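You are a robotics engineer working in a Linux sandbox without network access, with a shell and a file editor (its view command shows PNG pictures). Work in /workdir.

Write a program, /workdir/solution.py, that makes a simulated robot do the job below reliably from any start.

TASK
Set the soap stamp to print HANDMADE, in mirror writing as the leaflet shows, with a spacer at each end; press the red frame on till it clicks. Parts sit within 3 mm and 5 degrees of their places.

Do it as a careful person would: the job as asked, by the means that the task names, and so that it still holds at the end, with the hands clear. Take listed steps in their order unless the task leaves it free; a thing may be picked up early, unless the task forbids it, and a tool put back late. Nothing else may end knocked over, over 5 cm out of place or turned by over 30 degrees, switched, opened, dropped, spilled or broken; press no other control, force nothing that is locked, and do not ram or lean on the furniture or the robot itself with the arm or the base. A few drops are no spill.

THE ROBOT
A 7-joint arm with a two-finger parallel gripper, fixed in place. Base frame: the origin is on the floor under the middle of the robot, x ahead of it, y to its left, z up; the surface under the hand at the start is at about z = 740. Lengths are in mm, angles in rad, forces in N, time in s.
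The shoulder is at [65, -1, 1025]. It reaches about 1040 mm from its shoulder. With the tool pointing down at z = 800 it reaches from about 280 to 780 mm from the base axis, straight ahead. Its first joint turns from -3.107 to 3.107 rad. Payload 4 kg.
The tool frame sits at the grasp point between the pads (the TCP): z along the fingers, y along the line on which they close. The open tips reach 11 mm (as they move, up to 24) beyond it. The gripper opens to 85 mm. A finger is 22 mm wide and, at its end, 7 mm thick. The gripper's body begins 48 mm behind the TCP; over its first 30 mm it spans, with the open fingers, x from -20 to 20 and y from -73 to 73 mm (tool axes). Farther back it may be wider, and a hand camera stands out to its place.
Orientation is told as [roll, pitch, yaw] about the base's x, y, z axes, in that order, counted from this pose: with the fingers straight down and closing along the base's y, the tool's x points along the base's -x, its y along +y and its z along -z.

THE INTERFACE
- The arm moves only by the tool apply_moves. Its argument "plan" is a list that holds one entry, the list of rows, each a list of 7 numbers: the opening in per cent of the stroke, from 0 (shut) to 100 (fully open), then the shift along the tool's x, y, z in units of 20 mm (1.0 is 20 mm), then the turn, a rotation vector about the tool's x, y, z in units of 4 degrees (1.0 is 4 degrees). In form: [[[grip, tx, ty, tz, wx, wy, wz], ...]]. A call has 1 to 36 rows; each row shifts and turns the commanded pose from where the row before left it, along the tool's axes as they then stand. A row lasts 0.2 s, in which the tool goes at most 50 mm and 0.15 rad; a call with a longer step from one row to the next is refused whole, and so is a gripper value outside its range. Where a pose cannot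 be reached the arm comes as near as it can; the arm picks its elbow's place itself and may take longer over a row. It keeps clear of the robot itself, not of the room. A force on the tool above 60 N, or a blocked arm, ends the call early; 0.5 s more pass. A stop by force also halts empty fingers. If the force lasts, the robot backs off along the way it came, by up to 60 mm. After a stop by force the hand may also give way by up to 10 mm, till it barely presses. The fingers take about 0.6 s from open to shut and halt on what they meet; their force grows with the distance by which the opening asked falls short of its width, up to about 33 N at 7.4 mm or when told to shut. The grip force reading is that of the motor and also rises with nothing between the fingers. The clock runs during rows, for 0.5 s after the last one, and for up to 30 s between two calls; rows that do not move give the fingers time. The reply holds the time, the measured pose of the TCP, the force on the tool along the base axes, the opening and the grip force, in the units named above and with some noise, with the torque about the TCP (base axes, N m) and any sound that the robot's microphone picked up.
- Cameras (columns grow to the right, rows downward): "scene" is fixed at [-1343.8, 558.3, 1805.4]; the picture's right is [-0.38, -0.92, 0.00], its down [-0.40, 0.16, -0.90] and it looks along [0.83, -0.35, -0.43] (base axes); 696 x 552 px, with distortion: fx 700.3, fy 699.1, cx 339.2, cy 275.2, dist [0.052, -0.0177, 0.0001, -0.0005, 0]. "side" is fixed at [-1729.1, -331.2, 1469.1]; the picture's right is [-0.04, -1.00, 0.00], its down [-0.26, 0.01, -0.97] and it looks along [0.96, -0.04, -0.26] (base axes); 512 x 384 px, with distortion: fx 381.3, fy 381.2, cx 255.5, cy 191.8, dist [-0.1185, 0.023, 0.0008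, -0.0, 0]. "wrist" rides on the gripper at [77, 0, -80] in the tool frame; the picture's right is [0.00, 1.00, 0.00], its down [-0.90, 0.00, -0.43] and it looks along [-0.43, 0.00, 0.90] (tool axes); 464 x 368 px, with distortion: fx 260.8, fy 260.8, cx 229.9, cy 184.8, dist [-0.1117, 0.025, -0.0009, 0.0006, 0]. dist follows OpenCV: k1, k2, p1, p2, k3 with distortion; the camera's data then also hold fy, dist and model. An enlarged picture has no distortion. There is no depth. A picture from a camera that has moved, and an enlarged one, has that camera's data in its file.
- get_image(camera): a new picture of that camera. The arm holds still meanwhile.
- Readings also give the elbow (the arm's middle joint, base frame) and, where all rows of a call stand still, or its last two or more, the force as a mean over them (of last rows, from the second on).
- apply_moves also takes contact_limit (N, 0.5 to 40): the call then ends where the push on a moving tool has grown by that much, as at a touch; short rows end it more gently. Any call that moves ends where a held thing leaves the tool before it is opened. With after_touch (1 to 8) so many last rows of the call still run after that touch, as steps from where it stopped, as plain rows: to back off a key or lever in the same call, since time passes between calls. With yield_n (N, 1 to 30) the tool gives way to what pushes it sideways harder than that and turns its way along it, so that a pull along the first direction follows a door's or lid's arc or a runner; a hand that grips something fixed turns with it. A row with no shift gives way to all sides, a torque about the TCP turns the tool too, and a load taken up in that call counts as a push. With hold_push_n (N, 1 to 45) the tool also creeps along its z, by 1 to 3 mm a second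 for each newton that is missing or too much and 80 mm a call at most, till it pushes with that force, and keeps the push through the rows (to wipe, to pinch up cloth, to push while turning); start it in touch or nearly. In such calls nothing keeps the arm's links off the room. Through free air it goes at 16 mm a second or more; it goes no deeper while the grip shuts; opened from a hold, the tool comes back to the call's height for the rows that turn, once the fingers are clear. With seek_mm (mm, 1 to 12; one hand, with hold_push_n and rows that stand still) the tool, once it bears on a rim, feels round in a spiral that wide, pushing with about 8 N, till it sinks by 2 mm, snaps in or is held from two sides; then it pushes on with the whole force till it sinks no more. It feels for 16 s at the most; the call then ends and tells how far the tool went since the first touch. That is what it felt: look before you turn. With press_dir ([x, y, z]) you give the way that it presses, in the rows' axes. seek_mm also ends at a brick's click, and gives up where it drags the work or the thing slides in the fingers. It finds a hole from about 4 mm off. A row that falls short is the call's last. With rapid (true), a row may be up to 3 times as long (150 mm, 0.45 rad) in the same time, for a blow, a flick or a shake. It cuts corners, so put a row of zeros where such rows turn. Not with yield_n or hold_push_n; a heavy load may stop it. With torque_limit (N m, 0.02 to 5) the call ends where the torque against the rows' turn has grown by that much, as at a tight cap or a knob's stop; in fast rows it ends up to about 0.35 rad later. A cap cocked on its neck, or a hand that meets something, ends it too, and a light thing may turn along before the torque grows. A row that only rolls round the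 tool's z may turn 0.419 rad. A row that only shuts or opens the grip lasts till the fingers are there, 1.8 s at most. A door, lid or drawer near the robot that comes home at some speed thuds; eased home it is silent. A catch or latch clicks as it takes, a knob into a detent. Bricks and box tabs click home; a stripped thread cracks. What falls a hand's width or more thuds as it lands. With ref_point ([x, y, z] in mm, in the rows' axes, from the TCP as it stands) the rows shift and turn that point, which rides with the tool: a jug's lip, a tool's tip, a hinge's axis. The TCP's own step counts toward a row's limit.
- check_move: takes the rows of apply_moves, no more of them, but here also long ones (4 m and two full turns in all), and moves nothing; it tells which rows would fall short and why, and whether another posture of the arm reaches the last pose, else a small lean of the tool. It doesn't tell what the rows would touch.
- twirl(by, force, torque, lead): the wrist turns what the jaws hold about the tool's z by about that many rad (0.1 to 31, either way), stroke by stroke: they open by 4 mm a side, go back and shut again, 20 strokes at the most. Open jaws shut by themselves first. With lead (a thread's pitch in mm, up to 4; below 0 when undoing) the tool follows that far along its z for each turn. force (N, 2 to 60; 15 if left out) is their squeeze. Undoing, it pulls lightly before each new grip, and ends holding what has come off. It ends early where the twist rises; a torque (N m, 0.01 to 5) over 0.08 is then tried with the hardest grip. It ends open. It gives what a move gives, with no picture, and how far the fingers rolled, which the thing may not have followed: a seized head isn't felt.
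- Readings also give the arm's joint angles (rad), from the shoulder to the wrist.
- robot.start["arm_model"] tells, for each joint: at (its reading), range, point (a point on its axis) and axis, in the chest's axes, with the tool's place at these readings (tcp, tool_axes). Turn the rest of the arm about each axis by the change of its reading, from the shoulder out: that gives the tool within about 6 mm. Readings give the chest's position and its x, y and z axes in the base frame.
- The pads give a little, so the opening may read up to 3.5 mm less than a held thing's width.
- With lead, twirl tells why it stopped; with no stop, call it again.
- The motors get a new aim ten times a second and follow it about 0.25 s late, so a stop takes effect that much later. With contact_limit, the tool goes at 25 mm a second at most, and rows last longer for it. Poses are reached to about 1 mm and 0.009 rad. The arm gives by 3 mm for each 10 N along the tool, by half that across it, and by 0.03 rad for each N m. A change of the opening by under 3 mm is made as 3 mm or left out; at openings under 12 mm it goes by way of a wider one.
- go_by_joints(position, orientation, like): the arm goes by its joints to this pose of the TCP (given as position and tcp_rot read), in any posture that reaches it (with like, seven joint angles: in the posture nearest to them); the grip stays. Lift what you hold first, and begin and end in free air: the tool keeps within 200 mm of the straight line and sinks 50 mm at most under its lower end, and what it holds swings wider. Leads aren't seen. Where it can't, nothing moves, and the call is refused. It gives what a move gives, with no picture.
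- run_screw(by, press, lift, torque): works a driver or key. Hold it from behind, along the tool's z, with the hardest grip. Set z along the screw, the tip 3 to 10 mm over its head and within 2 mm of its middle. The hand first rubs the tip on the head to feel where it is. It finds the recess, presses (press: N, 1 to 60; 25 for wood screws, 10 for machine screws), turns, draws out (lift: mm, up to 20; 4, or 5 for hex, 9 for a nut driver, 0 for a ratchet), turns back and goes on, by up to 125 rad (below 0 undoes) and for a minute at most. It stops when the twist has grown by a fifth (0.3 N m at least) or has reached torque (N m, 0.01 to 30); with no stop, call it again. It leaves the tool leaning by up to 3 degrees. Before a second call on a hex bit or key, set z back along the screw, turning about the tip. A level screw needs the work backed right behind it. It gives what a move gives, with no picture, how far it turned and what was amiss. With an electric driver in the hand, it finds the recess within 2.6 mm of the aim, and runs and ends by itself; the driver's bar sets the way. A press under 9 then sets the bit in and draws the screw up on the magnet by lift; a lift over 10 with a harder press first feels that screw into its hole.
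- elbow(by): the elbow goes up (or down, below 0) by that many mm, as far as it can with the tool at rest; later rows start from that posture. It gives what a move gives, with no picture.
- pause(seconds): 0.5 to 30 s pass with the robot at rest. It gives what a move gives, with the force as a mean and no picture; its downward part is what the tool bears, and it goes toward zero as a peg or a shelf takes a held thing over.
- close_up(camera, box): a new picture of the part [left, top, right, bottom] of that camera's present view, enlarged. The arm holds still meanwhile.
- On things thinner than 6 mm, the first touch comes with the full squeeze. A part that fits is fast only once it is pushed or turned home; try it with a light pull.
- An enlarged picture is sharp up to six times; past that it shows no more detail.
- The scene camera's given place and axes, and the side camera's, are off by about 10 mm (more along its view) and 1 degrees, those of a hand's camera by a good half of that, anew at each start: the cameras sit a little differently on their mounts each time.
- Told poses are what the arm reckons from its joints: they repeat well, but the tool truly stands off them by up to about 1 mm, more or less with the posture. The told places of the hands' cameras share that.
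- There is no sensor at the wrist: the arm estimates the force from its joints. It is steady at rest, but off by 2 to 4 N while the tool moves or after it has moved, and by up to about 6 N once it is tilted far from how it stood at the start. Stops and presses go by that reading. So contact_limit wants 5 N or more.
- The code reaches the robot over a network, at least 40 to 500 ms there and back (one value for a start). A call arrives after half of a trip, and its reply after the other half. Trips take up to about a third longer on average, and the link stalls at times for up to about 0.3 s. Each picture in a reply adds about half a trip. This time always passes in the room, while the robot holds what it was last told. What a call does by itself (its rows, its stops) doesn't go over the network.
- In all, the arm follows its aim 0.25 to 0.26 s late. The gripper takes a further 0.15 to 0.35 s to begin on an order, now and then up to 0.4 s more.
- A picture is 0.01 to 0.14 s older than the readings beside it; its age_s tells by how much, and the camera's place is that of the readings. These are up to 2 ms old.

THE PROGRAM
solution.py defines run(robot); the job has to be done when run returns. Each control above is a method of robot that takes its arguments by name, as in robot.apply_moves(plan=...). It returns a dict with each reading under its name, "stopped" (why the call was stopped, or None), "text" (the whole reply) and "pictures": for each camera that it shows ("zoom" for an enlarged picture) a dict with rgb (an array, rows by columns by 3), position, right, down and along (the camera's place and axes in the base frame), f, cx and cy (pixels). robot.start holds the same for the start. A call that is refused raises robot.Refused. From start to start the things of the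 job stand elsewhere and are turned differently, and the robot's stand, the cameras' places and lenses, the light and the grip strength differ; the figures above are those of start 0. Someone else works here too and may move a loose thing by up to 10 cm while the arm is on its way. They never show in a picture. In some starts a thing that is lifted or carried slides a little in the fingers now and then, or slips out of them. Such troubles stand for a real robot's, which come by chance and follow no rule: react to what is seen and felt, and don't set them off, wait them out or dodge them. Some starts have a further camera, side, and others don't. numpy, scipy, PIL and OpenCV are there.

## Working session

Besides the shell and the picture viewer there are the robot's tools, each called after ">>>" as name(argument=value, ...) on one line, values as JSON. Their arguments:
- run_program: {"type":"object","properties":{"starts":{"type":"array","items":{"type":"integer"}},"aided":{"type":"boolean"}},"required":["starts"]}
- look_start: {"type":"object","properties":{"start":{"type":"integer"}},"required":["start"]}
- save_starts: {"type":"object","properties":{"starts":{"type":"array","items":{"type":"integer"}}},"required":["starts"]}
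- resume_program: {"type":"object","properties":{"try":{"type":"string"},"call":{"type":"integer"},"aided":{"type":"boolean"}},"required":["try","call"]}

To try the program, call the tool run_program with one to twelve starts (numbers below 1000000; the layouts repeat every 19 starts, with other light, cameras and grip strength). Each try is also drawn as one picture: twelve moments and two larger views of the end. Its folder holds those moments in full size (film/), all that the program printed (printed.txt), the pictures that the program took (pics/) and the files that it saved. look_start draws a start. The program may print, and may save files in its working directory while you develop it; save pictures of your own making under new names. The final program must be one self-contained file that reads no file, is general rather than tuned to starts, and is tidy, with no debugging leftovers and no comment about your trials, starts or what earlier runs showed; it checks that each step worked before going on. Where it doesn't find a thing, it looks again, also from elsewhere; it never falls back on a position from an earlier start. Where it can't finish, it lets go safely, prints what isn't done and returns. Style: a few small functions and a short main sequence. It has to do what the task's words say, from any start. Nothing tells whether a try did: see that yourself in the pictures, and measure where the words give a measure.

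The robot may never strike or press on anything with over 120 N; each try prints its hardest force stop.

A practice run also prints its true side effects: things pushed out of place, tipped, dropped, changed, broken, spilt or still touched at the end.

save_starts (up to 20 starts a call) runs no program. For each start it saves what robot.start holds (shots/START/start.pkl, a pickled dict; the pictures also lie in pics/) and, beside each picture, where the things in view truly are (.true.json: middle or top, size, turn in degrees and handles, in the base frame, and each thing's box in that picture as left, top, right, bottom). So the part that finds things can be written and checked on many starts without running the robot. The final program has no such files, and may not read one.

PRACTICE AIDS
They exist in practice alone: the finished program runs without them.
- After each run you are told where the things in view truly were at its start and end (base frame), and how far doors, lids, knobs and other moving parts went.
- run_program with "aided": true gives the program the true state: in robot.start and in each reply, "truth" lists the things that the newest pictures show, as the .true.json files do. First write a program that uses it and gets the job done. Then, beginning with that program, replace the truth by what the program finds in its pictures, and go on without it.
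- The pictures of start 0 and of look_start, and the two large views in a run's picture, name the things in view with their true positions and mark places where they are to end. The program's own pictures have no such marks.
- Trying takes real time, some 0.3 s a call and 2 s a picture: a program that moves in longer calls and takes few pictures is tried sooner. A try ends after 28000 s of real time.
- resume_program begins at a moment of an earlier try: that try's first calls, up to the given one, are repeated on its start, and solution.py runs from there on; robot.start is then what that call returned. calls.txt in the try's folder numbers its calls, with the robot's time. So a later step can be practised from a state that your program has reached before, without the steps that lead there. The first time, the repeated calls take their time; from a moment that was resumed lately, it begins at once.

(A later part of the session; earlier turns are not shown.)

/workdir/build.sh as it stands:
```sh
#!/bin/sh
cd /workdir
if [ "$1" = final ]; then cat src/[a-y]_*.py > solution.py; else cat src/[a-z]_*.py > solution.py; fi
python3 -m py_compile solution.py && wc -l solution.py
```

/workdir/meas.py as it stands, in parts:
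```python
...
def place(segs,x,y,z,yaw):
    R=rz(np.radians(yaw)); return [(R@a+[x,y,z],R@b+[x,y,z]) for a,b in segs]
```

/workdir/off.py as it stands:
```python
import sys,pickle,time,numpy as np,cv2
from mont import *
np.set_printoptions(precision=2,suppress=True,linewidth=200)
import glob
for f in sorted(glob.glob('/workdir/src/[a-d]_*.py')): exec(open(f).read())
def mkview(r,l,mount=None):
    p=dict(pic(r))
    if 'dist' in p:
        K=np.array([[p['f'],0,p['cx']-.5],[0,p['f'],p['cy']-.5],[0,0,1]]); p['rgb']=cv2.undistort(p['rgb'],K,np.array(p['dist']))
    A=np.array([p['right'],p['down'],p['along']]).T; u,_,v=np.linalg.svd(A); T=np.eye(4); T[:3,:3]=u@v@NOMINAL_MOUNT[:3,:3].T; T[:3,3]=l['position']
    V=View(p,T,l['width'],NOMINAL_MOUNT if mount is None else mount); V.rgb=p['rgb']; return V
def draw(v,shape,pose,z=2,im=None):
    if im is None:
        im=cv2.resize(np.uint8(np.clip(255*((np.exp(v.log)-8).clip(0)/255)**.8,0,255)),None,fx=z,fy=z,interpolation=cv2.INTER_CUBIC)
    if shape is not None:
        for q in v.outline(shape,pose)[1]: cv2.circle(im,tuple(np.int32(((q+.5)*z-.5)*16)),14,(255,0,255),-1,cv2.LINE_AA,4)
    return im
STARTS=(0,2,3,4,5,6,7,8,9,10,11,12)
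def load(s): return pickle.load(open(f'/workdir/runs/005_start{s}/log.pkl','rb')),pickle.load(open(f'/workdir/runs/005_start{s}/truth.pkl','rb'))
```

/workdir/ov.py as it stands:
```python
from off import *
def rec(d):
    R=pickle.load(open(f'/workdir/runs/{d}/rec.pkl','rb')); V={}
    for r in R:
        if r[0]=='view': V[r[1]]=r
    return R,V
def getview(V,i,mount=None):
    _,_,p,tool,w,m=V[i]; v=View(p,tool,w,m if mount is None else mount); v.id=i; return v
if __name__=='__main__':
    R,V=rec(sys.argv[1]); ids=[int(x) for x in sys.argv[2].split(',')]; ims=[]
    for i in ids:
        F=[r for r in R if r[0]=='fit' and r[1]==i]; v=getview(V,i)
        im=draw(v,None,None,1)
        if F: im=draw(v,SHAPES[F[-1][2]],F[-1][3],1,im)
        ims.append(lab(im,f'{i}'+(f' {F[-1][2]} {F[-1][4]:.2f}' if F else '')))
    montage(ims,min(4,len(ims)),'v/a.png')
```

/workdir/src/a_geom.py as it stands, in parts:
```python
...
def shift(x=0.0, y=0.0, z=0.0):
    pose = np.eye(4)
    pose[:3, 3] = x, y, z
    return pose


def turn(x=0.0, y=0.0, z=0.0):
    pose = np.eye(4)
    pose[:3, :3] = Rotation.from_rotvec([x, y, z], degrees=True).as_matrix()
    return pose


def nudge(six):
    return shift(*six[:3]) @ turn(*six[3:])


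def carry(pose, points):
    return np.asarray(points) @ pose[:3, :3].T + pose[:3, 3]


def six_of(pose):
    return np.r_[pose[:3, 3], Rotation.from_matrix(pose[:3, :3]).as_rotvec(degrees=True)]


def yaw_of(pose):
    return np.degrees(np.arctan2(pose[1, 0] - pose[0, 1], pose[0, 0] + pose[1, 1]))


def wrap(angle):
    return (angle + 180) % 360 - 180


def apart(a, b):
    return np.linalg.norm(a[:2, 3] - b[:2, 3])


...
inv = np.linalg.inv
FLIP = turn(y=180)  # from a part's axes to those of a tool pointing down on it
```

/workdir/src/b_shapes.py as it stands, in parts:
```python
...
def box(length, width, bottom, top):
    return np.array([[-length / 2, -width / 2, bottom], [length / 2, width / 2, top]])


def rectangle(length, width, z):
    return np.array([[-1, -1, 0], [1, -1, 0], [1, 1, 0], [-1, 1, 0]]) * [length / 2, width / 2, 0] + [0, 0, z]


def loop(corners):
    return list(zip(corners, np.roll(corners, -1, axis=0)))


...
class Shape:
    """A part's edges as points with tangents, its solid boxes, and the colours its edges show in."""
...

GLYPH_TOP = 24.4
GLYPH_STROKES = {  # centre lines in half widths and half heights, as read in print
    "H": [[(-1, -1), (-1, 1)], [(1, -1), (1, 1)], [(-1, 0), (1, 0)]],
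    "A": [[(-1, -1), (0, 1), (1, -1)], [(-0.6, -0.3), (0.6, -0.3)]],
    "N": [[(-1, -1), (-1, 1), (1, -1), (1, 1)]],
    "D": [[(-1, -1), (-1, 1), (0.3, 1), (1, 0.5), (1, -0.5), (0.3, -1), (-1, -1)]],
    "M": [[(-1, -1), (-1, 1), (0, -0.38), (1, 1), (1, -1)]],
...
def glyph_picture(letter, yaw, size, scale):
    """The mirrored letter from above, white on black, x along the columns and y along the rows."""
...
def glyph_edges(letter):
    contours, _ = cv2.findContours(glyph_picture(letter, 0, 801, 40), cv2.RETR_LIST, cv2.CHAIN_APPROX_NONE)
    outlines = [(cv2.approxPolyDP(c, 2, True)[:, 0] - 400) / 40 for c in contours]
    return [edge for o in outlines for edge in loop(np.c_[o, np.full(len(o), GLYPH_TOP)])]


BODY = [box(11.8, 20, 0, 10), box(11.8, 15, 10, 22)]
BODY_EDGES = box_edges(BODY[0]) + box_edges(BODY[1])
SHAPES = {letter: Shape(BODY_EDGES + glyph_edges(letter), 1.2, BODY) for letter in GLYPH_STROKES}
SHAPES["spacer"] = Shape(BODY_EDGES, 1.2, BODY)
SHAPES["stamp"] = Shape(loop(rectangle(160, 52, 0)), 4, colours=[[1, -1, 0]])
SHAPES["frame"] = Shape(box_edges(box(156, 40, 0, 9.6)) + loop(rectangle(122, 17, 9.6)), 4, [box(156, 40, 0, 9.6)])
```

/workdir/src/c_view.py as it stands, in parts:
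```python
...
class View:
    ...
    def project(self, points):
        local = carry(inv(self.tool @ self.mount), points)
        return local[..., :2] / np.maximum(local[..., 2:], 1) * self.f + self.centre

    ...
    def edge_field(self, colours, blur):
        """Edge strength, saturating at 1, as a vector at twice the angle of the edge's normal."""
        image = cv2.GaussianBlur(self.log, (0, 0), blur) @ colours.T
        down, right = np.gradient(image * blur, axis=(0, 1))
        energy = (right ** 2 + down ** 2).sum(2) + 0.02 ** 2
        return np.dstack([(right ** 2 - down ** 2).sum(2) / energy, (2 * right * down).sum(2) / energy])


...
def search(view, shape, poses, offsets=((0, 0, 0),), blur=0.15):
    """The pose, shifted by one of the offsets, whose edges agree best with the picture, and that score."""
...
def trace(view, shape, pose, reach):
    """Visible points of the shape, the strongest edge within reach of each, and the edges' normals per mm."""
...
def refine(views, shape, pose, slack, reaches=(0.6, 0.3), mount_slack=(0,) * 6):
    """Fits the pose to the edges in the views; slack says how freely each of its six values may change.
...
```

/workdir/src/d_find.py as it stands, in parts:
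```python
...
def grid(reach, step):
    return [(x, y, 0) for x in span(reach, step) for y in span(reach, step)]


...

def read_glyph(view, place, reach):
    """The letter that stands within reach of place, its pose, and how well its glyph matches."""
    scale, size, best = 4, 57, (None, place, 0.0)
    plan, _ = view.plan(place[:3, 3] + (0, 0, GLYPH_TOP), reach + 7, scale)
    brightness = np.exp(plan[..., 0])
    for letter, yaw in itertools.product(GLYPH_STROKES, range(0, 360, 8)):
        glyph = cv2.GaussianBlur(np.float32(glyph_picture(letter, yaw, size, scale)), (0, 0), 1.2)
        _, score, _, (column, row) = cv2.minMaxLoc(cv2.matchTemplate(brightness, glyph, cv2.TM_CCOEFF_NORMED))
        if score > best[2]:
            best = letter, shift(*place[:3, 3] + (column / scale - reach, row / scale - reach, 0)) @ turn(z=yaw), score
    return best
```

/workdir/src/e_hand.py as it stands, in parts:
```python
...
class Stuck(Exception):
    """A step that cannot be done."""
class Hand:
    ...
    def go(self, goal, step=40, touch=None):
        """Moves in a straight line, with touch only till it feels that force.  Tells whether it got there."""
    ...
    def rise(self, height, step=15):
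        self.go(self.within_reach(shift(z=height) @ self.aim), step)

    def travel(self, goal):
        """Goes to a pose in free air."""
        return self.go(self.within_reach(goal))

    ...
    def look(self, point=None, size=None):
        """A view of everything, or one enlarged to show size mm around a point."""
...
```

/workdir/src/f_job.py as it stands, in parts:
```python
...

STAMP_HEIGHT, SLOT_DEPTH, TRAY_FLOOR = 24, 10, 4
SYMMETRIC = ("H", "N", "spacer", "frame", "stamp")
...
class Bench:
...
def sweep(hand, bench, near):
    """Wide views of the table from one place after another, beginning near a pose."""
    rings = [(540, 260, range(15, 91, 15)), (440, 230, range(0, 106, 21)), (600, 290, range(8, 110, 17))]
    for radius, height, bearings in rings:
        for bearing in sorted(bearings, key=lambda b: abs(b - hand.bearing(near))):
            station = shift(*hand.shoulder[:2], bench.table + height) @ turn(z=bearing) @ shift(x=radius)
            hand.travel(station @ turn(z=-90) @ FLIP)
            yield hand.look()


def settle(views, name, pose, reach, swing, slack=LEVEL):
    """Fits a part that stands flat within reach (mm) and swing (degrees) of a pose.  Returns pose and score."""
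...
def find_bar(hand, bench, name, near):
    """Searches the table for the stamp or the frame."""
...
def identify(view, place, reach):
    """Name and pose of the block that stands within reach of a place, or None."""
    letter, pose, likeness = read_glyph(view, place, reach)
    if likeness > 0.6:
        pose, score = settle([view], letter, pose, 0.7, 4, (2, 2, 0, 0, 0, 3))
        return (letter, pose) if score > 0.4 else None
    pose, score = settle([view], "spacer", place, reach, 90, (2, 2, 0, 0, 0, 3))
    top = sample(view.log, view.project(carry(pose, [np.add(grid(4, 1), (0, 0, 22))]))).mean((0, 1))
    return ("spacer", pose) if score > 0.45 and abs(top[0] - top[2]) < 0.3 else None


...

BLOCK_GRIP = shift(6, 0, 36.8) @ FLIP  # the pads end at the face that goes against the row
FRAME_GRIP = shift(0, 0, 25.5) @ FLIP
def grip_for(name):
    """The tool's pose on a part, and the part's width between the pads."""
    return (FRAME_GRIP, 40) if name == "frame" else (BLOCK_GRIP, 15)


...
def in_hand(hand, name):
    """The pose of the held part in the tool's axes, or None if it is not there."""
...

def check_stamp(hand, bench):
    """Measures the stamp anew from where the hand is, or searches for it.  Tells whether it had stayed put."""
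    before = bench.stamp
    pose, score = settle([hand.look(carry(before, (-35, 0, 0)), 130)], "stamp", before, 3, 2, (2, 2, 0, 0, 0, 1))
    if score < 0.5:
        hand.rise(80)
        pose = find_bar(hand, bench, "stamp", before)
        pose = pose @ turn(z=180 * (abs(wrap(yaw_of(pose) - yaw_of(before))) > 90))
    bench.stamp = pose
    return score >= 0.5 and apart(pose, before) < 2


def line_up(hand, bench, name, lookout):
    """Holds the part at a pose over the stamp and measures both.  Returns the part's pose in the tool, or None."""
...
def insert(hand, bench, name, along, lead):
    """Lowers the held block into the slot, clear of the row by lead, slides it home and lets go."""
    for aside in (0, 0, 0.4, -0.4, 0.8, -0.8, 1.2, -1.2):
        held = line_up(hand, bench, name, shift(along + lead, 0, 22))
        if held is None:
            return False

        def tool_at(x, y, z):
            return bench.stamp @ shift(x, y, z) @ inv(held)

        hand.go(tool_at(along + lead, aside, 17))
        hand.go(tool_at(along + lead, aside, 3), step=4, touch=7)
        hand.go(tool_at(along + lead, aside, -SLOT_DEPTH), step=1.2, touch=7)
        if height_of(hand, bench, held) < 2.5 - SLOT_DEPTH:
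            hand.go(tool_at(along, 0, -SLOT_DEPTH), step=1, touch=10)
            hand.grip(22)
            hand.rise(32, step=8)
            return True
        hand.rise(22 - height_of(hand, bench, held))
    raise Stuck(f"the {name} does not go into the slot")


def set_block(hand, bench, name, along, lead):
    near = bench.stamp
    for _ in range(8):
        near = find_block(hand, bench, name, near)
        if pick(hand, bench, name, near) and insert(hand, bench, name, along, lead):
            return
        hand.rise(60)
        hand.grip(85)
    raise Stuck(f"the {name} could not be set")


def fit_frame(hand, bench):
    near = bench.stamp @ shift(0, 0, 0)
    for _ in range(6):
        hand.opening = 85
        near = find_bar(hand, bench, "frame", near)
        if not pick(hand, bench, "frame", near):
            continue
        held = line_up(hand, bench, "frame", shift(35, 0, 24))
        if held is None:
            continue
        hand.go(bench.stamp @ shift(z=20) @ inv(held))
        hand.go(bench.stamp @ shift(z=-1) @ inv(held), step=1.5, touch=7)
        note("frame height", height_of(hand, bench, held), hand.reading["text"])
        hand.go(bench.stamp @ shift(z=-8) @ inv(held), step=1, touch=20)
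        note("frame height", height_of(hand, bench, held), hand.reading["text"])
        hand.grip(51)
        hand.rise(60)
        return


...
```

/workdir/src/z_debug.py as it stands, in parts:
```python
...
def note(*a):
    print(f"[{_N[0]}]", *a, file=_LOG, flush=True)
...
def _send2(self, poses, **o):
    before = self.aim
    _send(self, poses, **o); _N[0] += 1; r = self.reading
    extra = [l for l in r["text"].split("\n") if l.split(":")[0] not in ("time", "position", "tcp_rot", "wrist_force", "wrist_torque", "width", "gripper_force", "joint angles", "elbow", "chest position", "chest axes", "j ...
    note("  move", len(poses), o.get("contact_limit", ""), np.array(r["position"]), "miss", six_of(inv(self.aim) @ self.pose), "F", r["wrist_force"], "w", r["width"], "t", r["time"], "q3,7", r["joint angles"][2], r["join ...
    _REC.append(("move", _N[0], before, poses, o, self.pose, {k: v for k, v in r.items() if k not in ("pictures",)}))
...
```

View /workdir/runs/006_start1/film.png

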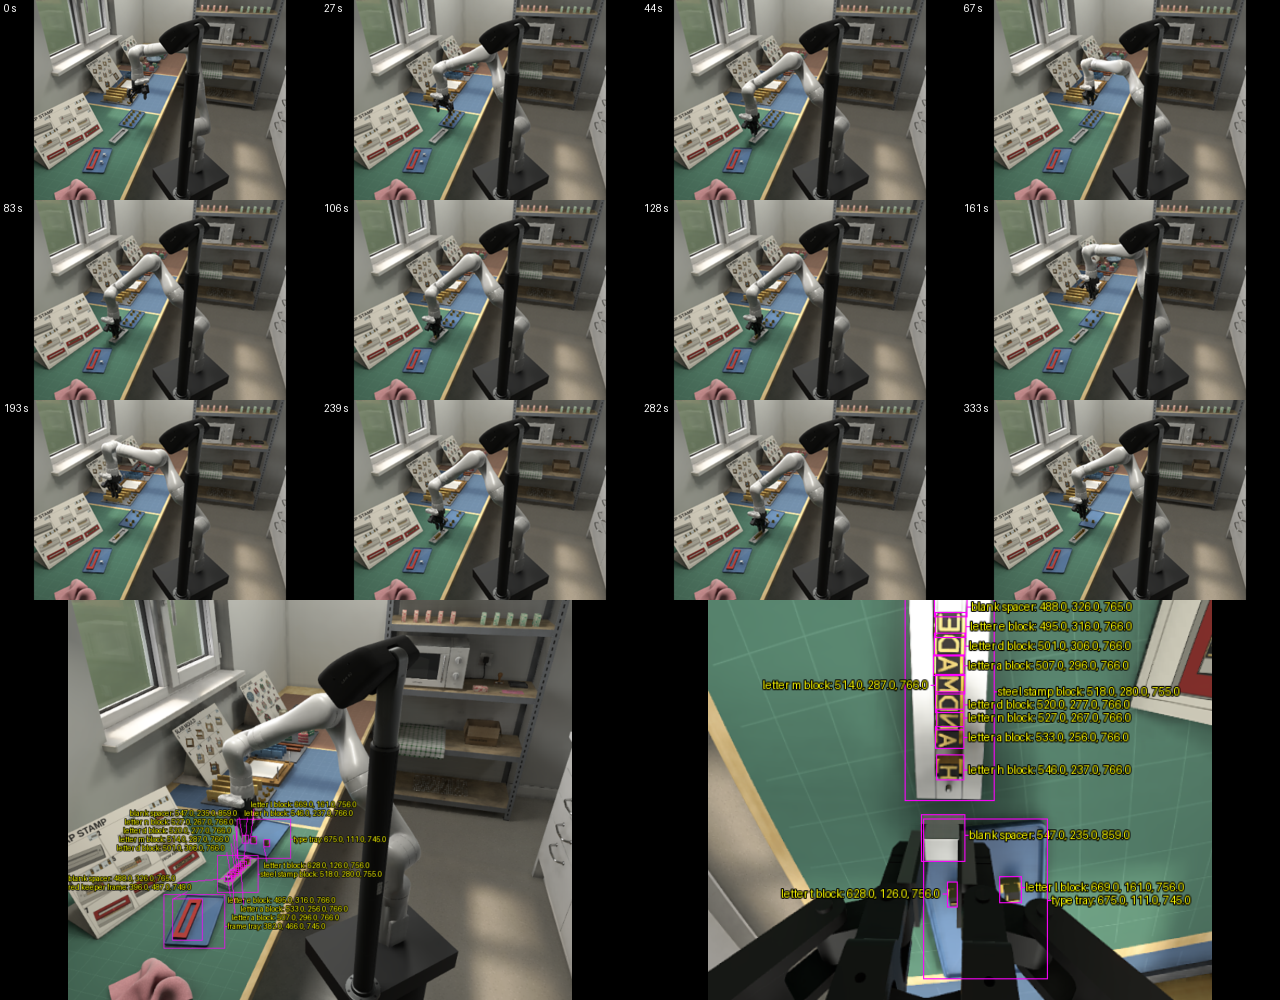

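```bash
cd /workdir && python3 ov.py 006_start1 56,58,60,65,113,114,208,224,251,3,28,166; sed -n '/^\[6[3-9]\]\|^\[7[0-2]\]\|^\[15[89]\]\|^\[16[0-2]\]/p' runs/006_start1/dbg.txt | grep "  move" | cut -c1-330; grep -c EXTRA runs/006_start1/dbg.txt
```

```text
[63]   move 4  [701.1 124.7 823.3] miss [-0.05  0.81 -0.02  0.17  0.11  0.07] F [0.3, 1.0, -0.4] w 14.7 t 73.8 q3,7 -0.414 1.901
[64]   move 8  [499.  309.7 823.1] miss [-0.11 -0.26  0.18  0.17  0.17 -0.39] F [0.8, -0.2, 0.6] w 14.7 t 76.0 q3,7 -0.386 1.283
[67]   move 2  [498.5 309.6 818.7] miss [-0.16 -0.5  -0.22 -0.14 -0.24  0.08] F [1.4, 1.2, 0.5] w 14.7 t 77.6 q3,7 -0.389 1.281
[68]   move 5 7 [499.1 309.6 804.6] miss [-0.49  0.   -0.12 -0.14 -0.24  0.08] F [1.4, 0.2, 1.9] w 14.7 t 79.1 q3,7 -0.38 1.274
[69]   move 12 7 [499.1 310.2 791.2] miss [ 0.01  0.33  0.29 -0.14 -0.24  0.08] F [0.5, 0.4, 1.1] w 14.7 t 82.1 q3,7 -0.374 1.269
[70]   move 3 10 [498.  310.4 791. ] miss [-0.93 -0.49  0.47 -0.14 -0.36  0.08] F [2.2, -0.6, 0.9] w 14.7 t 83.5 q3,7 -0.372 1.264
[71]   move 3  [497.9 311.3 791.1] miss [-0.12 -0.08  0.38  0.03  0.1   0.08] F [0.4, 0.5, 0.5] w 22.0 t 85.3 q3,7 -0.377 1.271 EXTRA None ['mean force: [1.04, -0.1, 0.75]']
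[72]   move 5  [498.1 310.5 823. ] miss [-0.9  -0.35  0.47  0.03  0.1   0.08] F [-0.7, 0.3, -0.2] w 22.0 t 86.8 q3,7 -0.398 1.285
[158]   move 8 10 [755.1  60.4 778.7] miss [ 0.34 -0.06  0.44  0.11 -0.11 -0.12] F [-0.5, -1.1, 2.2] w 25.9 t 206.4 q3,7 -0.311 2.091
[159]   move 3  [755.1  60.4 778.8] miss [ 0.34 -0.06  0.34  0.11 -0.11 -0.12] F [-0.4, -0.7, 2.0] w 14.7 t 208.0 q3,7 -0.311 2.091 EXTRA None ['mean force: [-0.46, -0.99, 2.14]']
[160]   move 4  [755.8  60.1 823.5] miss [-0.35  0.28 -0.22  0.11 -0.11 -0.12] F [0.9, 0.6, -0.5] w 14.7 t 209.4 q3,7 -0.314 2.103
[161]   move 9  [626.1 178.3 822.8] miss [-132.19   35.12    0.48   -0.11    0.     -3.61] F [0.8, -0.2, 1.3] w 0.0 t 211.1 q3,7 -0.314 1.719 EXTRA stopped in row 5: the held thing left the tool; the commanded pose is now the measured one ['stopped in row 5: the held thing left the tool; the commanded pose is now the measured on
[162]   move 5  [626.4 178.1 882.9] miss [-0.34  0.12 -0.1  -0.12  0.12  0.26] F [0.7, -0.7, -0.9] w 0.0 t 212.7 q3,7 -0.333 1.737
22
```

View /workdir/v/a.png

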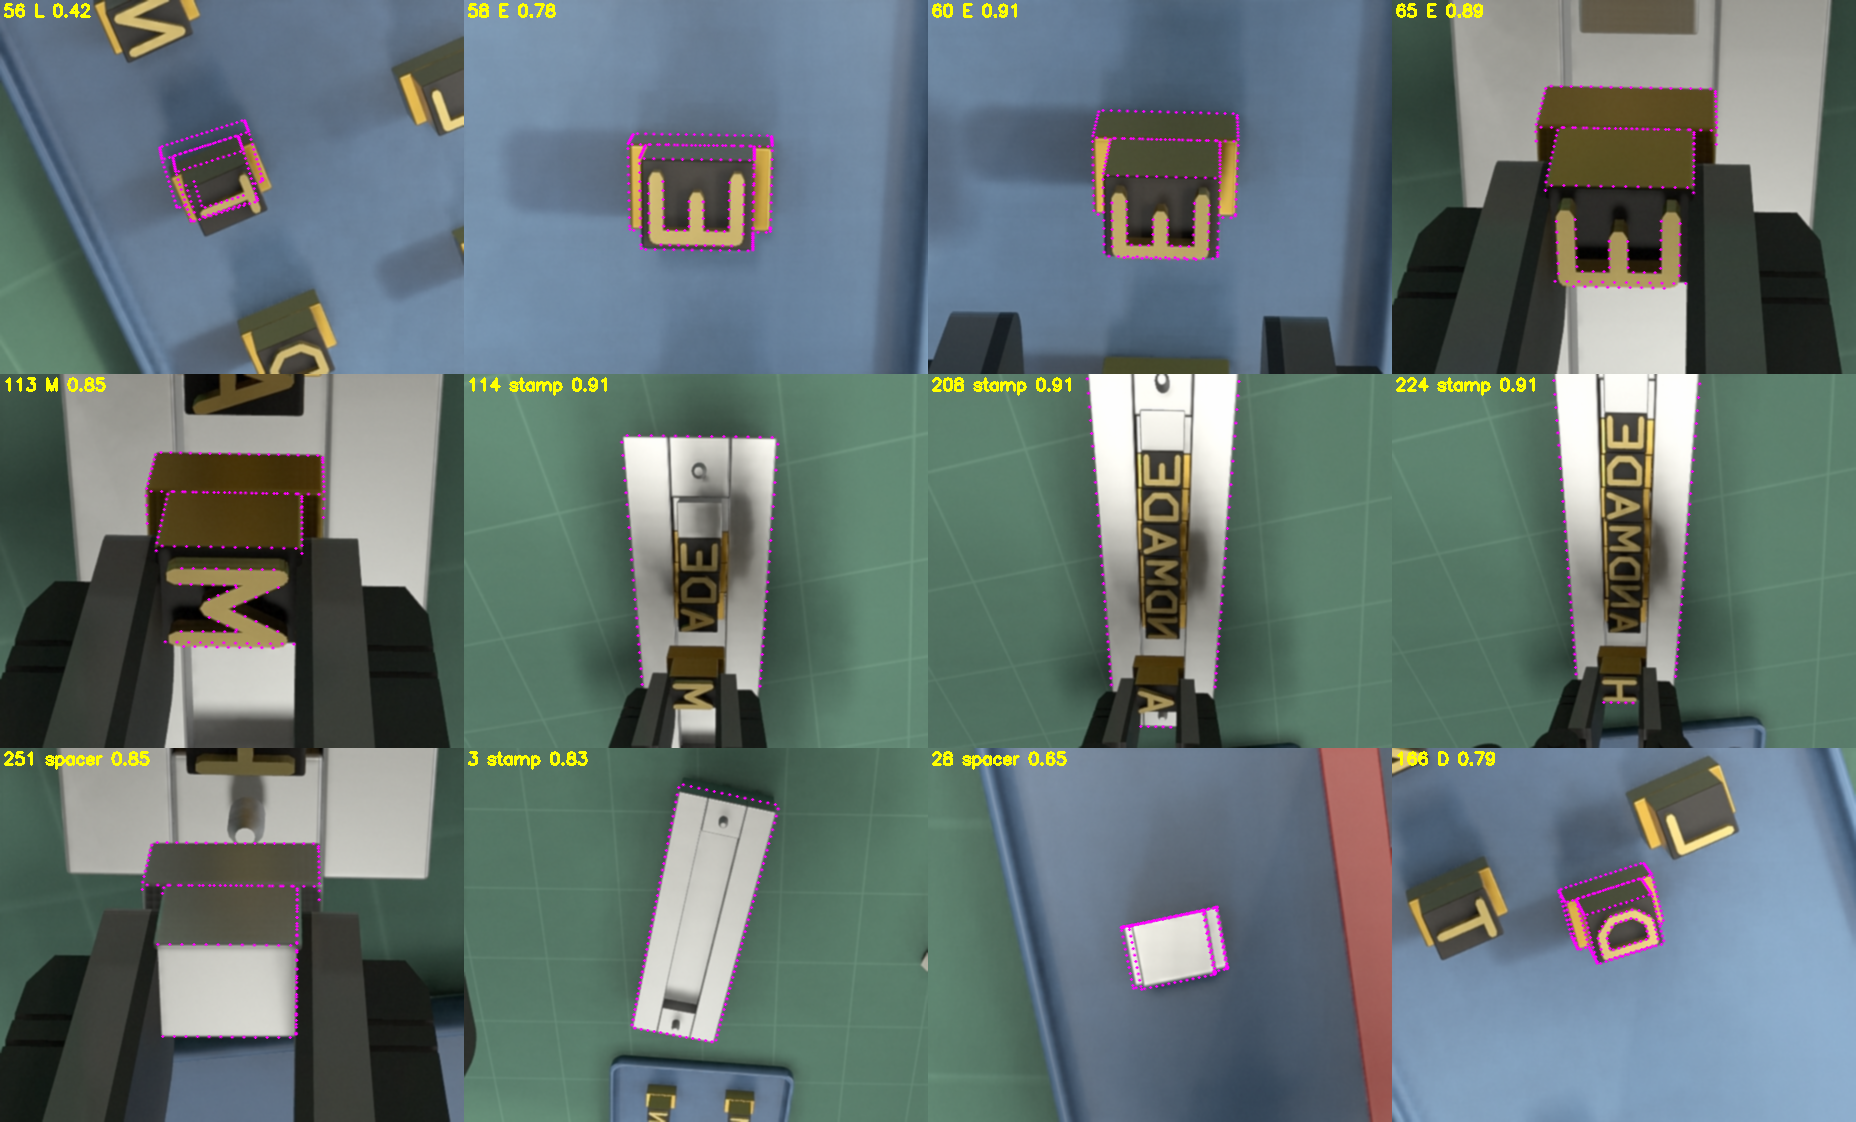

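```bash
cd /workdir && cat > o4.py <<'E'
from ov import *
R,V=rec('006_start1')
fits=[r for r in R if r[0]=='fit' and r[2] not in('stamp','frame')]
# pairs of look/hover views, and in-hand views
groups=[]
for a,b in zip(fits,fits[1:]):
    if b[1]==a[1]+2 and a[2]==b[2] and V[b[1]][4]>20 and V[b[1]][4]<30 and V[a[1]][4]<30: groups.append((b[2],[getview(V,a[1]),getview(V,b[1])],b[3],(2,2,2,0,0,3)))
for f in fits:
    if V[f[1]][4]<20 and f[1] not in (226,229,232,235,254,257,260,263): groups.append((f[2],[getview(V,f[1])],f[3],(2,1,2,.3,3,.7)))
print(len(groups))
def dims(P,d,letter):
    Q=P.copy(); g=abs(P[:,2]-24.4)<.01; up=(~g)&(abs(P[:,1])<7.51)&(P[:,2]>10.01); ft=~g&~up
    Q[g,2]=d[0]; Q[g,0]*=d[1]; Q[g,1]*=d[2]
    Q[up,2]=d[3]+(P[up,2]-10)/12*((d[4] if letter else d[8])-d[3]); Q[up,0]*=d[5]/11.8; Q[up,1]*=d[6]/15
    Q[ft,2]*=d[3]/10; Q[ft,0]*=d[5]/11.8; Q[ft,1]*=d[7]/20
    return Q
d0=np.array([24.4,1,1,10,22,11.8,15,20,22]); sig=np.array([1,.05,.05,1,1,1,1,1,1])
TR=[[trace(v,SHAPES[n],P,.4) for v in vs] for n,vs,P,_ in groups]
def res(x):
    out=[(x[:9]-d0)/sig*.1]
    for k,(n,vs,P,sl) in enumerate(groups):
        p=x[9+6*k:15+6*k]*(np.array(sl)>0); T=P@nudge(p)
        for v,(pts,px,nr) in zip(vs,TR[k]): out.append(((v.project(carry(T,dims(pts,x[:9],n!='spacer')))-px)*nr).sum(1))
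        out.append(.1*x[9+6*k:15+6*k]/np.maximum(sl,.1))
    return np.concatenate(out)
s=least_squares(res,np.r_[d0,np.zeros(6*len(groups))],loss='cauchy',f_scale=.1)
np.set_printoptions(precision=3); print(s.x[:9],np.median(abs(s.fun)),np.median(abs(res(np.r_[d0,np.zeros(6*len(groups))]))))
for k,(n,vs,P,sl) in enumerate(groups):
    T=P@nudge(s.x[9+6*k:15+6*k])
    print(n,len(vs),T[:3,3] if len(vs)==2 else six_of(shift(6,0,36.8)@FLIP@inv(vs[0].tool)@T))
E
python3 o4.py
```

```text
22
[24.003  0.998  1.009  9.43  21.534 11.786 14.931 19.7   21.223] 0.06890556056258938 0.08256492691617227
spacer 2 [391.109 424.173 743.607]
E 2 [696.566 128.82  743.733]
D 2 [655.491  93.332 743.912]
A 2 [723.687  96.723 743.453]
M 2 [641.777 192.233 743.413]
D 2 [751.28   64.461 742.244]
D 2 [751.468  64.76  742.772]
D 2 [662.762 133.615 743.752]
N 2 [600.738 156.81  742.787]
A 2 [710.337  29.59  743.706]
H 2 [682.89   61.397 743.675]
spacer 2 [341.168 457.399 743.512]
spacer 1 [-0.061  0.329  1.266  0.923  0.539  0.007]
E 1 [ 0.256  0.043  0.125  0.073 -0.397 -0.147]
D 1 [ 0.907 -0.033  0.012 -0.105 -0.123 -0.415]
A 1 [ 0.118  0.144  0.897  0.405 -0.293  0.065]
M 1 [ 0.394 -0.108 -2.045 -0.284 -1.395 -0.137]
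D 1 [-0.497  0.083 -0.86   0.009 -1.091 -0.109]
N 1 [-0.498  0.108  1.891  0.061 -0.281 -0.22 ]
A 1 [ 0.311 -0.122 -0.888  0.543  0.225 -0.536]
H 1 [ 0.028  0.086  0.335  0.158 -0.252 -0.007]
spacer 1 [ 1.501 -0.296 -0.475  0.132  0.842  0.504]
```

```bash
cd /workdir/src && python3 - <<'E'
import re
def sub(f,a,b,n=1):
    s=open(f).read(); assert a in s,(f,a); open(f,'w').write(s.replace(a,b))
sub('b_shapes.py','GLYPH_TOP = 24.4','GLYPH_TOP = 24')
sub('b_shapes.py','BODY = [box(11.8, 20, 0, 10), box(11.8, 15, 10, 22)]','BODY = [box(11.8, 19.8, 0, 9.5), box(11.8, 15, 9.5, 21.5)]')
sub('b_shapes.py','SHAPES["stamp"] = Shape(loop(rectangle(160, 52, 0)), 4, colours=[[1, -1, 0]])','''STAMP_EDGES = loop(rectangle(160, 52, 0))
SHAPES["stamp"] = Shape(STAMP_EDGES + 2 * STAMP_EDGES[1::2], 4, colours=[[1, -1, 0]])  # the ends count threefold''')
s=open('d_find.py').read()
s=s[:s.index('def read_glyph')]+'''def read_glyph(view, place, reach):
    """The letter that stands within reach of a place, its pose, and how well it matches."""
    scale, size, guesses = 4, 57, []
    plan, _ = view.plan(place[:3, 3] + (0, 0, GLYPH_TOP), reach + 7, scale)
    brightness = np.exp(plan[..., 0])
    for letter, yaw in itertools.product(GLYPH_STROKES, range(0, 360, 8)):
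        glyph = cv2.GaussianBlur(np.float32(glyph_picture(letter, yaw, size, scale)), (0, 0), 1.2)
        _, likeness, _, (column, row) = cv2.minMaxLoc(cv2.matchTemplate(brightness, glyph, cv2.TM_CCOEFF_NORMED))
        spot = place[:3, 3] + (column / scale - reach, row / scale - reach, 0)
        guesses.append((likeness, letter, shift(*spot) @ turn(z=yaw)))
    readings = []
    for likeness, letter, pose in sorted(guesses, key=lambda guess: -guess[0])[:25]:
        pose, score = search(view, SHAPES[letter], [pose @ turn(z=t) for t in (-3, 0, 3)], grid(0.3, 0.3))
        readings.append((letter, pose, (likeness + score) / 2))
    return max(readings, key=lambda reading: reading[2])


'''
open('d_find.py','w').write(s)
sub('f_job.py','24, 10, 4','24, 10, 3.5')
sub('f_job.py','range(15, 91, 15)','range(0, 91, 15)')
sub('f_job.py','likeness > 0.6:','likeness > 0.55:')
sub('f_job.py','shift(6, 0, 36.8)','shift(6, 0, 36.5)')
sub('f_job.py','shift(along + lead, 0, 22))','shift(min(along + lead, -5), 0, 22))')
sub('f_job.py','hand.go(tool_at(along + lead, aside, 17))','hand.go(tool_at(along + lead, aside, 19))')
sub('f_job.py','        hand.rise(22 - height_of','        hand.rise(22 - height_of')
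sub('f_job.py','shift(35, 0, 24))','shift(-5, 0, 24) @ shift(x=0))')
sub('c_view.py','''        image = cv2.GaussianBlur(self.log, (0, 0), blur) @ colours.T''','''        image = cv2.GaussianBlur(self.log, (0, 0), blur) @ colours.T''')
E
cd .. && python3 - <<'E'
from ov import *
R,V=rec('006_start1')
for r in R:
    if r[0]=='fit' and r[2] not in('stamp','frame') and V[r[1]][4]>80:
        t=time.time(); l,p,s=read_glyph(getview(V,r[1]),shift(2,-3,0)@shift(*r[3][:3,3]),9); print(r[1],r[2],l,round(yaw_of(p)),round(s,2),round(time.time()-t,1))
E
```

```text
24 N N -48 0.9 1.0
25 M M -48 0.91 0.9
28 spacer M -35 0.47 0.6
166 D D -56 0.85 0.6
```

```bash
cd /workdir/src && python3 - <<'E'
def sub(f,a,b,n=1):
    s=open(f).read(); assert a in s,(f,a); open(f,'w').write(s.replace(a,b))
s=open('f_job.py').read()
i=s.index('def check_stamp'); j=s.index('def set_block')
s=s[:i]+'''def check_stamp(hand, bench, name, lookouts):
    """Measures the stamp anew past the held part, and searches for it if it has been moved."""
    grip = grip_for(name)[0]
    screens = [np.sort(carry(inv(grip), limits + [[-2], [2]]), axis=0) for limits in SHAPES[name].boxes]
    for _ in range(5):
        before, views = bench.stamp, []
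        for lookout in lookouts:
            hand.travel(before @ lookout @ grip)
            views.append(hand.look(carry(before, (-35, 0, 0)), 130))
            views[-1].fingers += screens
        pose, score = settle(views, "stamp", before, 3, 2, (2, 2, 0, 0, 0, 1))
        if score < 0.65:
            hand.rise(80)
            pose = find_bar(hand, bench, "stamp", before)
        bench.stamp = pose @ turn(z=180 * (abs(wrap(yaw_of(pose) - yaw_of(before))) > 90))
        if score >= 0.65 and apart(pose, before) < 2:
            return
    raise Stuck("the stamp could not be measured")


def height_of(hand, bench, held):
    """How far the held part's underside is above the stamp's top."""
    return (inv(bench.stamp) @ hand.pose @ held)[2, 3]


def insert(hand, bench, name, along, lead):
    """Lowers the held block into the slot, clear of the row by lead, slides it home and lets go."""
    for aside in (0, 0, 0.4, -0.4, 0.8, -0.8, 1.2, -1.2):
        check_stamp(hand, bench, name, [shift(min(along, -5), 0, 22)])
        hand.travel(bench.stamp @ shift(along + lead, 0, 21) @ BLOCK_GRIP)
        held = in_hand(hand, name)
        if held is None:
            return False

        def tool_at(x, y, z):
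            return bench.stamp @ shift(x, y, z) @ inv(held)

        hand.go(tool_at(along + lead, aside, 17))
        if hand.go(tool_at(along + lead, aside, 3), step=4, touch=7):
            hand.go(tool_at(along + lead, aside, -SLOT_DEPTH), step=1.2, touch=7)
        if height_of(hand, bench, held) < 2.5 - SLOT_DEPTH:
            hand.go(tool_at(along, 0, -SLOT_DEPTH), step=1, touch=10)
            hand.grip(22)
            hand.rise(32, step=8)
            seated(hand, bench, name, along)
            return True
        hand.rise(22 - height_of(hand, bench, held))
    raise Stuck(f"the {name} does not go into the slot")


def seated(hand, bench, name, along):
    """Whether the block is seen standing at its place in the slot."""
    place = bench.stamp @ shift(along, 0, -SLOT_DEPTH)
    view = hand.look(carry(place, (0, 0, 22)), 45)
    pose, score = search(view, FACES[name], [place], grid(3, 0.3))
    pose, _ = refine([view], FACES[name], pose, (1, 1, 0, 0, 0, 2))
    note("SEAT", name, six_of(inv(place) @ pose), score); _REC.append(("fit", view.id, name, pose, score, view.mount))
    return score > 0.4


'''+s[j:]
s=s.replace('''        held = line_up(hand, bench, "frame", shift(-5, 0, 24) @ shift(x=0))
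''','''        check_stamp(hand, bench, "frame", [shift(6, 16, 24), shift(6, -16, 24)])
        hand.travel(bench.stamp @ shift(z=24) @ FRAME_GRIP)
        held = in_hand(hand, "frame")
''')
s=s.replace("hand.reading[\"text\"])",")")
open('f_job.py','w').write(s)
sub('b_shapes.py','STAMP_EDGES = ','''FACES = {name: Shape(loop(rectangle(11.8, 15, 21.5)) + (glyph_edges(name) if name != "spacer" else []), 0.8) for name in SHAPES}
STAMP_EDGES = ''')
sub('z_debug.py','if extra or r["stopped"] else','if [e for e in extra if "mean force" not in e] or r["stopped"] else')
E
../build.sh
```

```text
731 solution.py
```

>>> run_program(starts=[0,2,3,4], aided=true)

```text
start 0: the program ran to its end; ended at 447 s after 265 calls; force stops 0; side effects: none; picture: runs/007_start0/film.png
truly, at the start (base frame, mm): steel stamp block middle [389.0, 411.0, 755.0], turned 54.0 degrees; letter e block middle [568.0, 228.0, 756.0], turned -34.0 degrees; letter d block middle [538.0, 183.0, 756.0], turned -34.0 degrees; letter a block middle [608.0, 136.0, 756.0], turned -34.0 degrees; letter m block middle [499.0, 274.0, 756.0], turned -34.0 degrees; letter d block middle [638.0, 181.0, 756.0], turned -34.0 degrees; letter n block middle [469.0, 230.0, 756.0], turned -34.0 degrees; letter a block middle [603.0, 204.0, 756.0], turned -34.0 degrees; letter h block middle [573.0, 159.0, 756.0], turned -34.0 degrees; blank spacer middle [167.0, 492.0, 755.0], turned -50.0 degrees; blank spacer middle [206.0, 446.0, 755.0], turned -50.0 degrees; red keeper frame middle [228.0, 505.0, 749.0], turned -50.0 degrees; frame tray middle [209.0, 489.0, 745.0], turned -50.0 degrees; washcloth middle [41.0, 702.0, 761.0], its own corners [[114.0, 695.0, 743.0], [9.0,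 676.0, 743.0], [-89.0, 733.0, 749.0], [127.0, 793.0, 745.0]], 40% lying open
truly, at the end (base frame, mm): steel stamp block middle [389.0, 411.0, 755.0], turned 54.0 degrees; letter e block middle [414.0, 445.0, 766.0], turned -126.0 degrees; letter d block middle [386.0, 407.0, 766.0], turned -126.0 degrees; letter a block middle [373.0, 388.0, 766.0], turned -126.0 degrees; letter m block middle [393.0, 417.0, 766.0], turned -126.0 degrees; letter d block middle [638.0, 181.0, 756.0], turned -34.0 degrees; letter n block middle [380.0, 397.0, 766.0], turned -126.0 degrees; letter a block middle [400.0, 426.0, 766.0], turned -126.0 degrees; letter h block middle [366.0, 378.0, 766.0], turned -126.0 degrees; blank spacer middle [421.0, 455.0, 765.0], turned -126.0 degrees; blank spacer middle [407.0, 436.0, 765.0], turned 54.0 degrees; red keeper frame middle [228.0, 505.0, 749.0], turned -50.0 degrees; wing nut middle [750.0, 114.0, 758.0], turned -135.0 degrees; wing nut middle [786.0, 78.0, 758.0], turned -135.0 degrees; wing nut middle [821.0, 43.0, 758.0], turned -135.0 degrees; type tray middle [553.0, 205.0, 745.0], turned -34.0 degrees
Not done: no loose spacer was found

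start 2: the program ran to its end; ended at 466 s after 265 calls; force stops 0; side effects: none; picture: runs/007_start2/film.png
truly, at the start (base frame, mm): steel stamp block middle [486.0, 402.0, 755.0], turned 48.0 degrees; letter e block middle [660.0, 253.0, 756.0], turned -45.0 degrees; letter d block middle [622.0, 215.0, 756.0], turned -45.0 degrees; letter a block middle [682.0, 156.0, 756.0], turned -45.0 degrees; letter m block middle [601.0, 313.0, 756.0], turned -45.0 degrees; letter d block middle [720.0, 194.0, 756.0], turned -45.0 degrees; letter n block middle [563.0, 274.0, 756.0], turned -45.0 degrees; letter a block middle [690.0, 223.0, 756.0], turned -45.0 degrees; letter h block middle [652.0, 185.0, 756.0], turned -45.0 degrees; blank spacer middle [257.0, 534.0, 755.0], turned -50.0 degrees; blank spacer middle [295.0, 487.0, 755.0], turned -50.0 degrees; red keeper frame middle [318.0, 546.0, 749.0], turned -50.0 degrees; frame tray middle [299.0, 530.0, 745.0], turned -50.0 degrees; letter t block middle [593.0, 245.0, 756.0], turned -45.0 degrees; letter l block middle [631.0, 283.0, 756.0], turned -45.0 degrees; type tray middle [641.0, 234.0, 745.0], turned -45.0 degrees
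truly, at the end (base frame, mm): steel stamp block middle [486.0, 402.0, 755.0], turned 48.0 degrees; letter e block middle [514.0, 435.0, 766.0], turned -132.0 degrees; letter d block middle [507.0, 425.0, 766.0], turned -132.0 degrees; letter a block middle [467.0, 381.0, 766.0], turned -132.0 degrees; letter m block middle [491.0, 408.0, 766.0], turned -132.0 degrees; letter d block middle [483.0, 399.0, 766.0], turned -132.0 degrees; letter n block middle [475.0, 390.0, 766.0], turned -132.0 degrees; letter a block middle [499.0, 417.0, 766.0], turned -132.0 degrees; letter h block middle [459.0, 373.0, 766.0], turned -132.0 degrees; blank spacer middle [451.0, 362.0, 765.0], turned -132.0 degrees; blank spacer middle [523.0, 443.0, 765.0], turned -132.0 degrees; red keeper frame middle [487.0, 403.0, 770.0], turned -132.0 degrees; letter l block middle [631.0, 283.0, 756.0], turned -45.0 degrees; letter t block middle [593.0, 245.0, 756.0], turned -45.0 degrees; frame tray middle [299.0, 530.0, 745.0], turned -50.0 degrees; type tray middle [641.0, 234.0, 745.0], turned -45.0 degrees

start 3: the program ran to its end; ended at 434 s after 296 calls; force stops 0; side effects: none; picture: runs/007_start3/film.png
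truly, at the start (base frame, mm): steel stamp block middle [515.0, 426.0, 755.0], turned 120.0 degrees; letter e block middle [674.0, 251.0, 756.0], turned -45.0 degrees; letter d block middle [636.0, 212.0, 756.0], turned -45.0 degrees; letter a block middle [696.0, 153.0, 756.0], turned -45.0 degrees; letter m block middle [615.0, 310.0, 756.0], turned -45.0 degrees; letter d block middle [734.0, 191.0, 756.0], turned -45.0 degrees; letter n block middle [577.0, 272.0, 756.0], turned -45.0 degrees; letter a block middle [704.0, 221.0, 756.0], turned -45.0 degrees; letter h block middle [666.0, 183.0, 756.0], turned -45.0 degrees; blank spacer middle [230.0, 560.0, 755.0], turned -44.0 degrees; blank spacer middle [273.0, 518.0, 755.0], turned -44.0 degrees; red keeper frame middle [290.0, 579.0, 749.0], turned -44.0 degrees; letter t block middle [607.0, 242.0, 756.0], turned -45.0 degrees; letter l block middle [645.0, 280.0, 756.0], turned -45.0 degrees; type tray middle [655.0, 231.0, 745.0], turned -45.0 degrees
truly, at the end (base frame, mm): steel stamp block middle [515.0, 426.0, 755.0], turned 120.0 degrees; letter e block middle [494.0, 463.0, 766.0], turned -60.0 degrees; letter d block middle [500.0, 453.0, 766.0], turned -60.0 degrees; letter a block middle [529.0, 401.0, 766.0], turned -60.0 degrees; letter m block middle [512.0, 432.0, 766.0], turned -60.0 degrees; letter d block middle [518.0, 422.0, 766.0], turned -60.0 degrees; letter n block middle [524.0, 412.0, 766.0], turned -60.0 degrees; letter a block middle [506.0, 442.0, 766.0], turned -60.0 degrees; letter h block middle [536.0, 391.0, 766.0], turned -60.0 degrees; blank spacer middle [542.0, 380.0, 765.0], turned -60.0 degrees; blank spacer middle [489.0, 473.0, 765.0], turned -60.0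 degrees; red keeper frame middle [465.0, 456.0, 759.0], turned -68.0 degrees; frame tray middle [273.0, 561.0, 745.0], turned -44.0 degrees; leaflet middle [702.0, 609.0, 873.0], turned -47.0 degrees; letter l block middle [645.0, 280.0, 756.0], turned -45.0 degrees; letter t block middle [607.0, 242.0, 756.0], turned -45.0 degrees

start 4: the program ran to its end; ended at 372 s after 277 calls; force stops 0; side effects: none; picture: runs/007_start4/film.png
truly, at the start (base frame, mm): steel stamp block middle [441.0, 374.0, 755.0], turned -125.0 degrees; letter e block middle [621.0, 130.0, 756.0], turned -54.0 degrees; letter d block middle [577.0, 98.0, 756.0], turned -54.0 degrees; letter a block middle [626.0, 30.0, 756.0], turned -54.0 degrees; letter m block middle [572.0, 198.0, 756.0], turned -54.0 degrees; letter d block middle [670.0, 61.0, 756.0], turned -54.0 degrees; letter n block middle [528.0, 167.0, 756.0], turned -54.0 degrees; letter a block middle [645.0, 95.0, 756.0], turned -54.0 degrees; letter h block middle [601.0, 64.0, 756.0], turned -54.0 degrees; blank spacer middle [211.0, 477.0, 755.0], turned -35.0 degrees; blank spacer middle [260.0, 442.0, 755.0], turned -35.0 degrees; red keeper frame middle [267.0, 504.0, 749.0], turned -35.0 degrees; letter t block middle [553.0, 132.0, 756.0], turned -54.0 degrees; letter l block middle [597.0, 164.0, 756.0], turned -54.0 degrees; frame tray middle [253.0, 484.0, 745.0], turned -35.0 degrees; type tray middle [599.0, 114.0, 745.0], turned -54.0 degrees
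truly, at the end (base frame, mm): steel stamp block middle [441.0, 374.0, 755.0], turned -125.0 degrees; letter e block middle [466.0, 409.0, 766.0], turned -125.0 degrees; letter d block middle [459.0, 400.0, 766.0], turned -125.0 degrees; letter a block middle [425.0, 351.0, 766.0], turned -125.0 degrees; letter m block middle [446.0, 380.0, 766.0], turned -125.0 degrees; letter d block middle [439.0, 370.0, 766.0], turned -125.0 degrees; letter n block middle [432.0, 361.0, 766.0], turned -125.0 degrees; letter a block middle [452.0, 390.0, 766.0], turned -125.0 degrees; letter h block middle [419.0, 341.0, 766.0], turned -125.0 degrees; blank spacer middle [410.0, 330.0, 765.0], turned -125.0 degrees; blank spacer middle [473.0, 419.0, 765.0], turned -125.0 degrees; red keeper frame middle [442.0, 374.0, 770.0], turned -125.0 degrees; leaflet middle [617.0, 553.0, 873.0], turned -41.0 degrees; frame tray middle [253.0, 484.0, 745.0], turned -35.0 degrees; letter l block middle [597.0, 164.0, 756.0], turned -54.0 degrees; letter t block middle [553.0, 132.0, 756.0], turned -54.0 degrees
```

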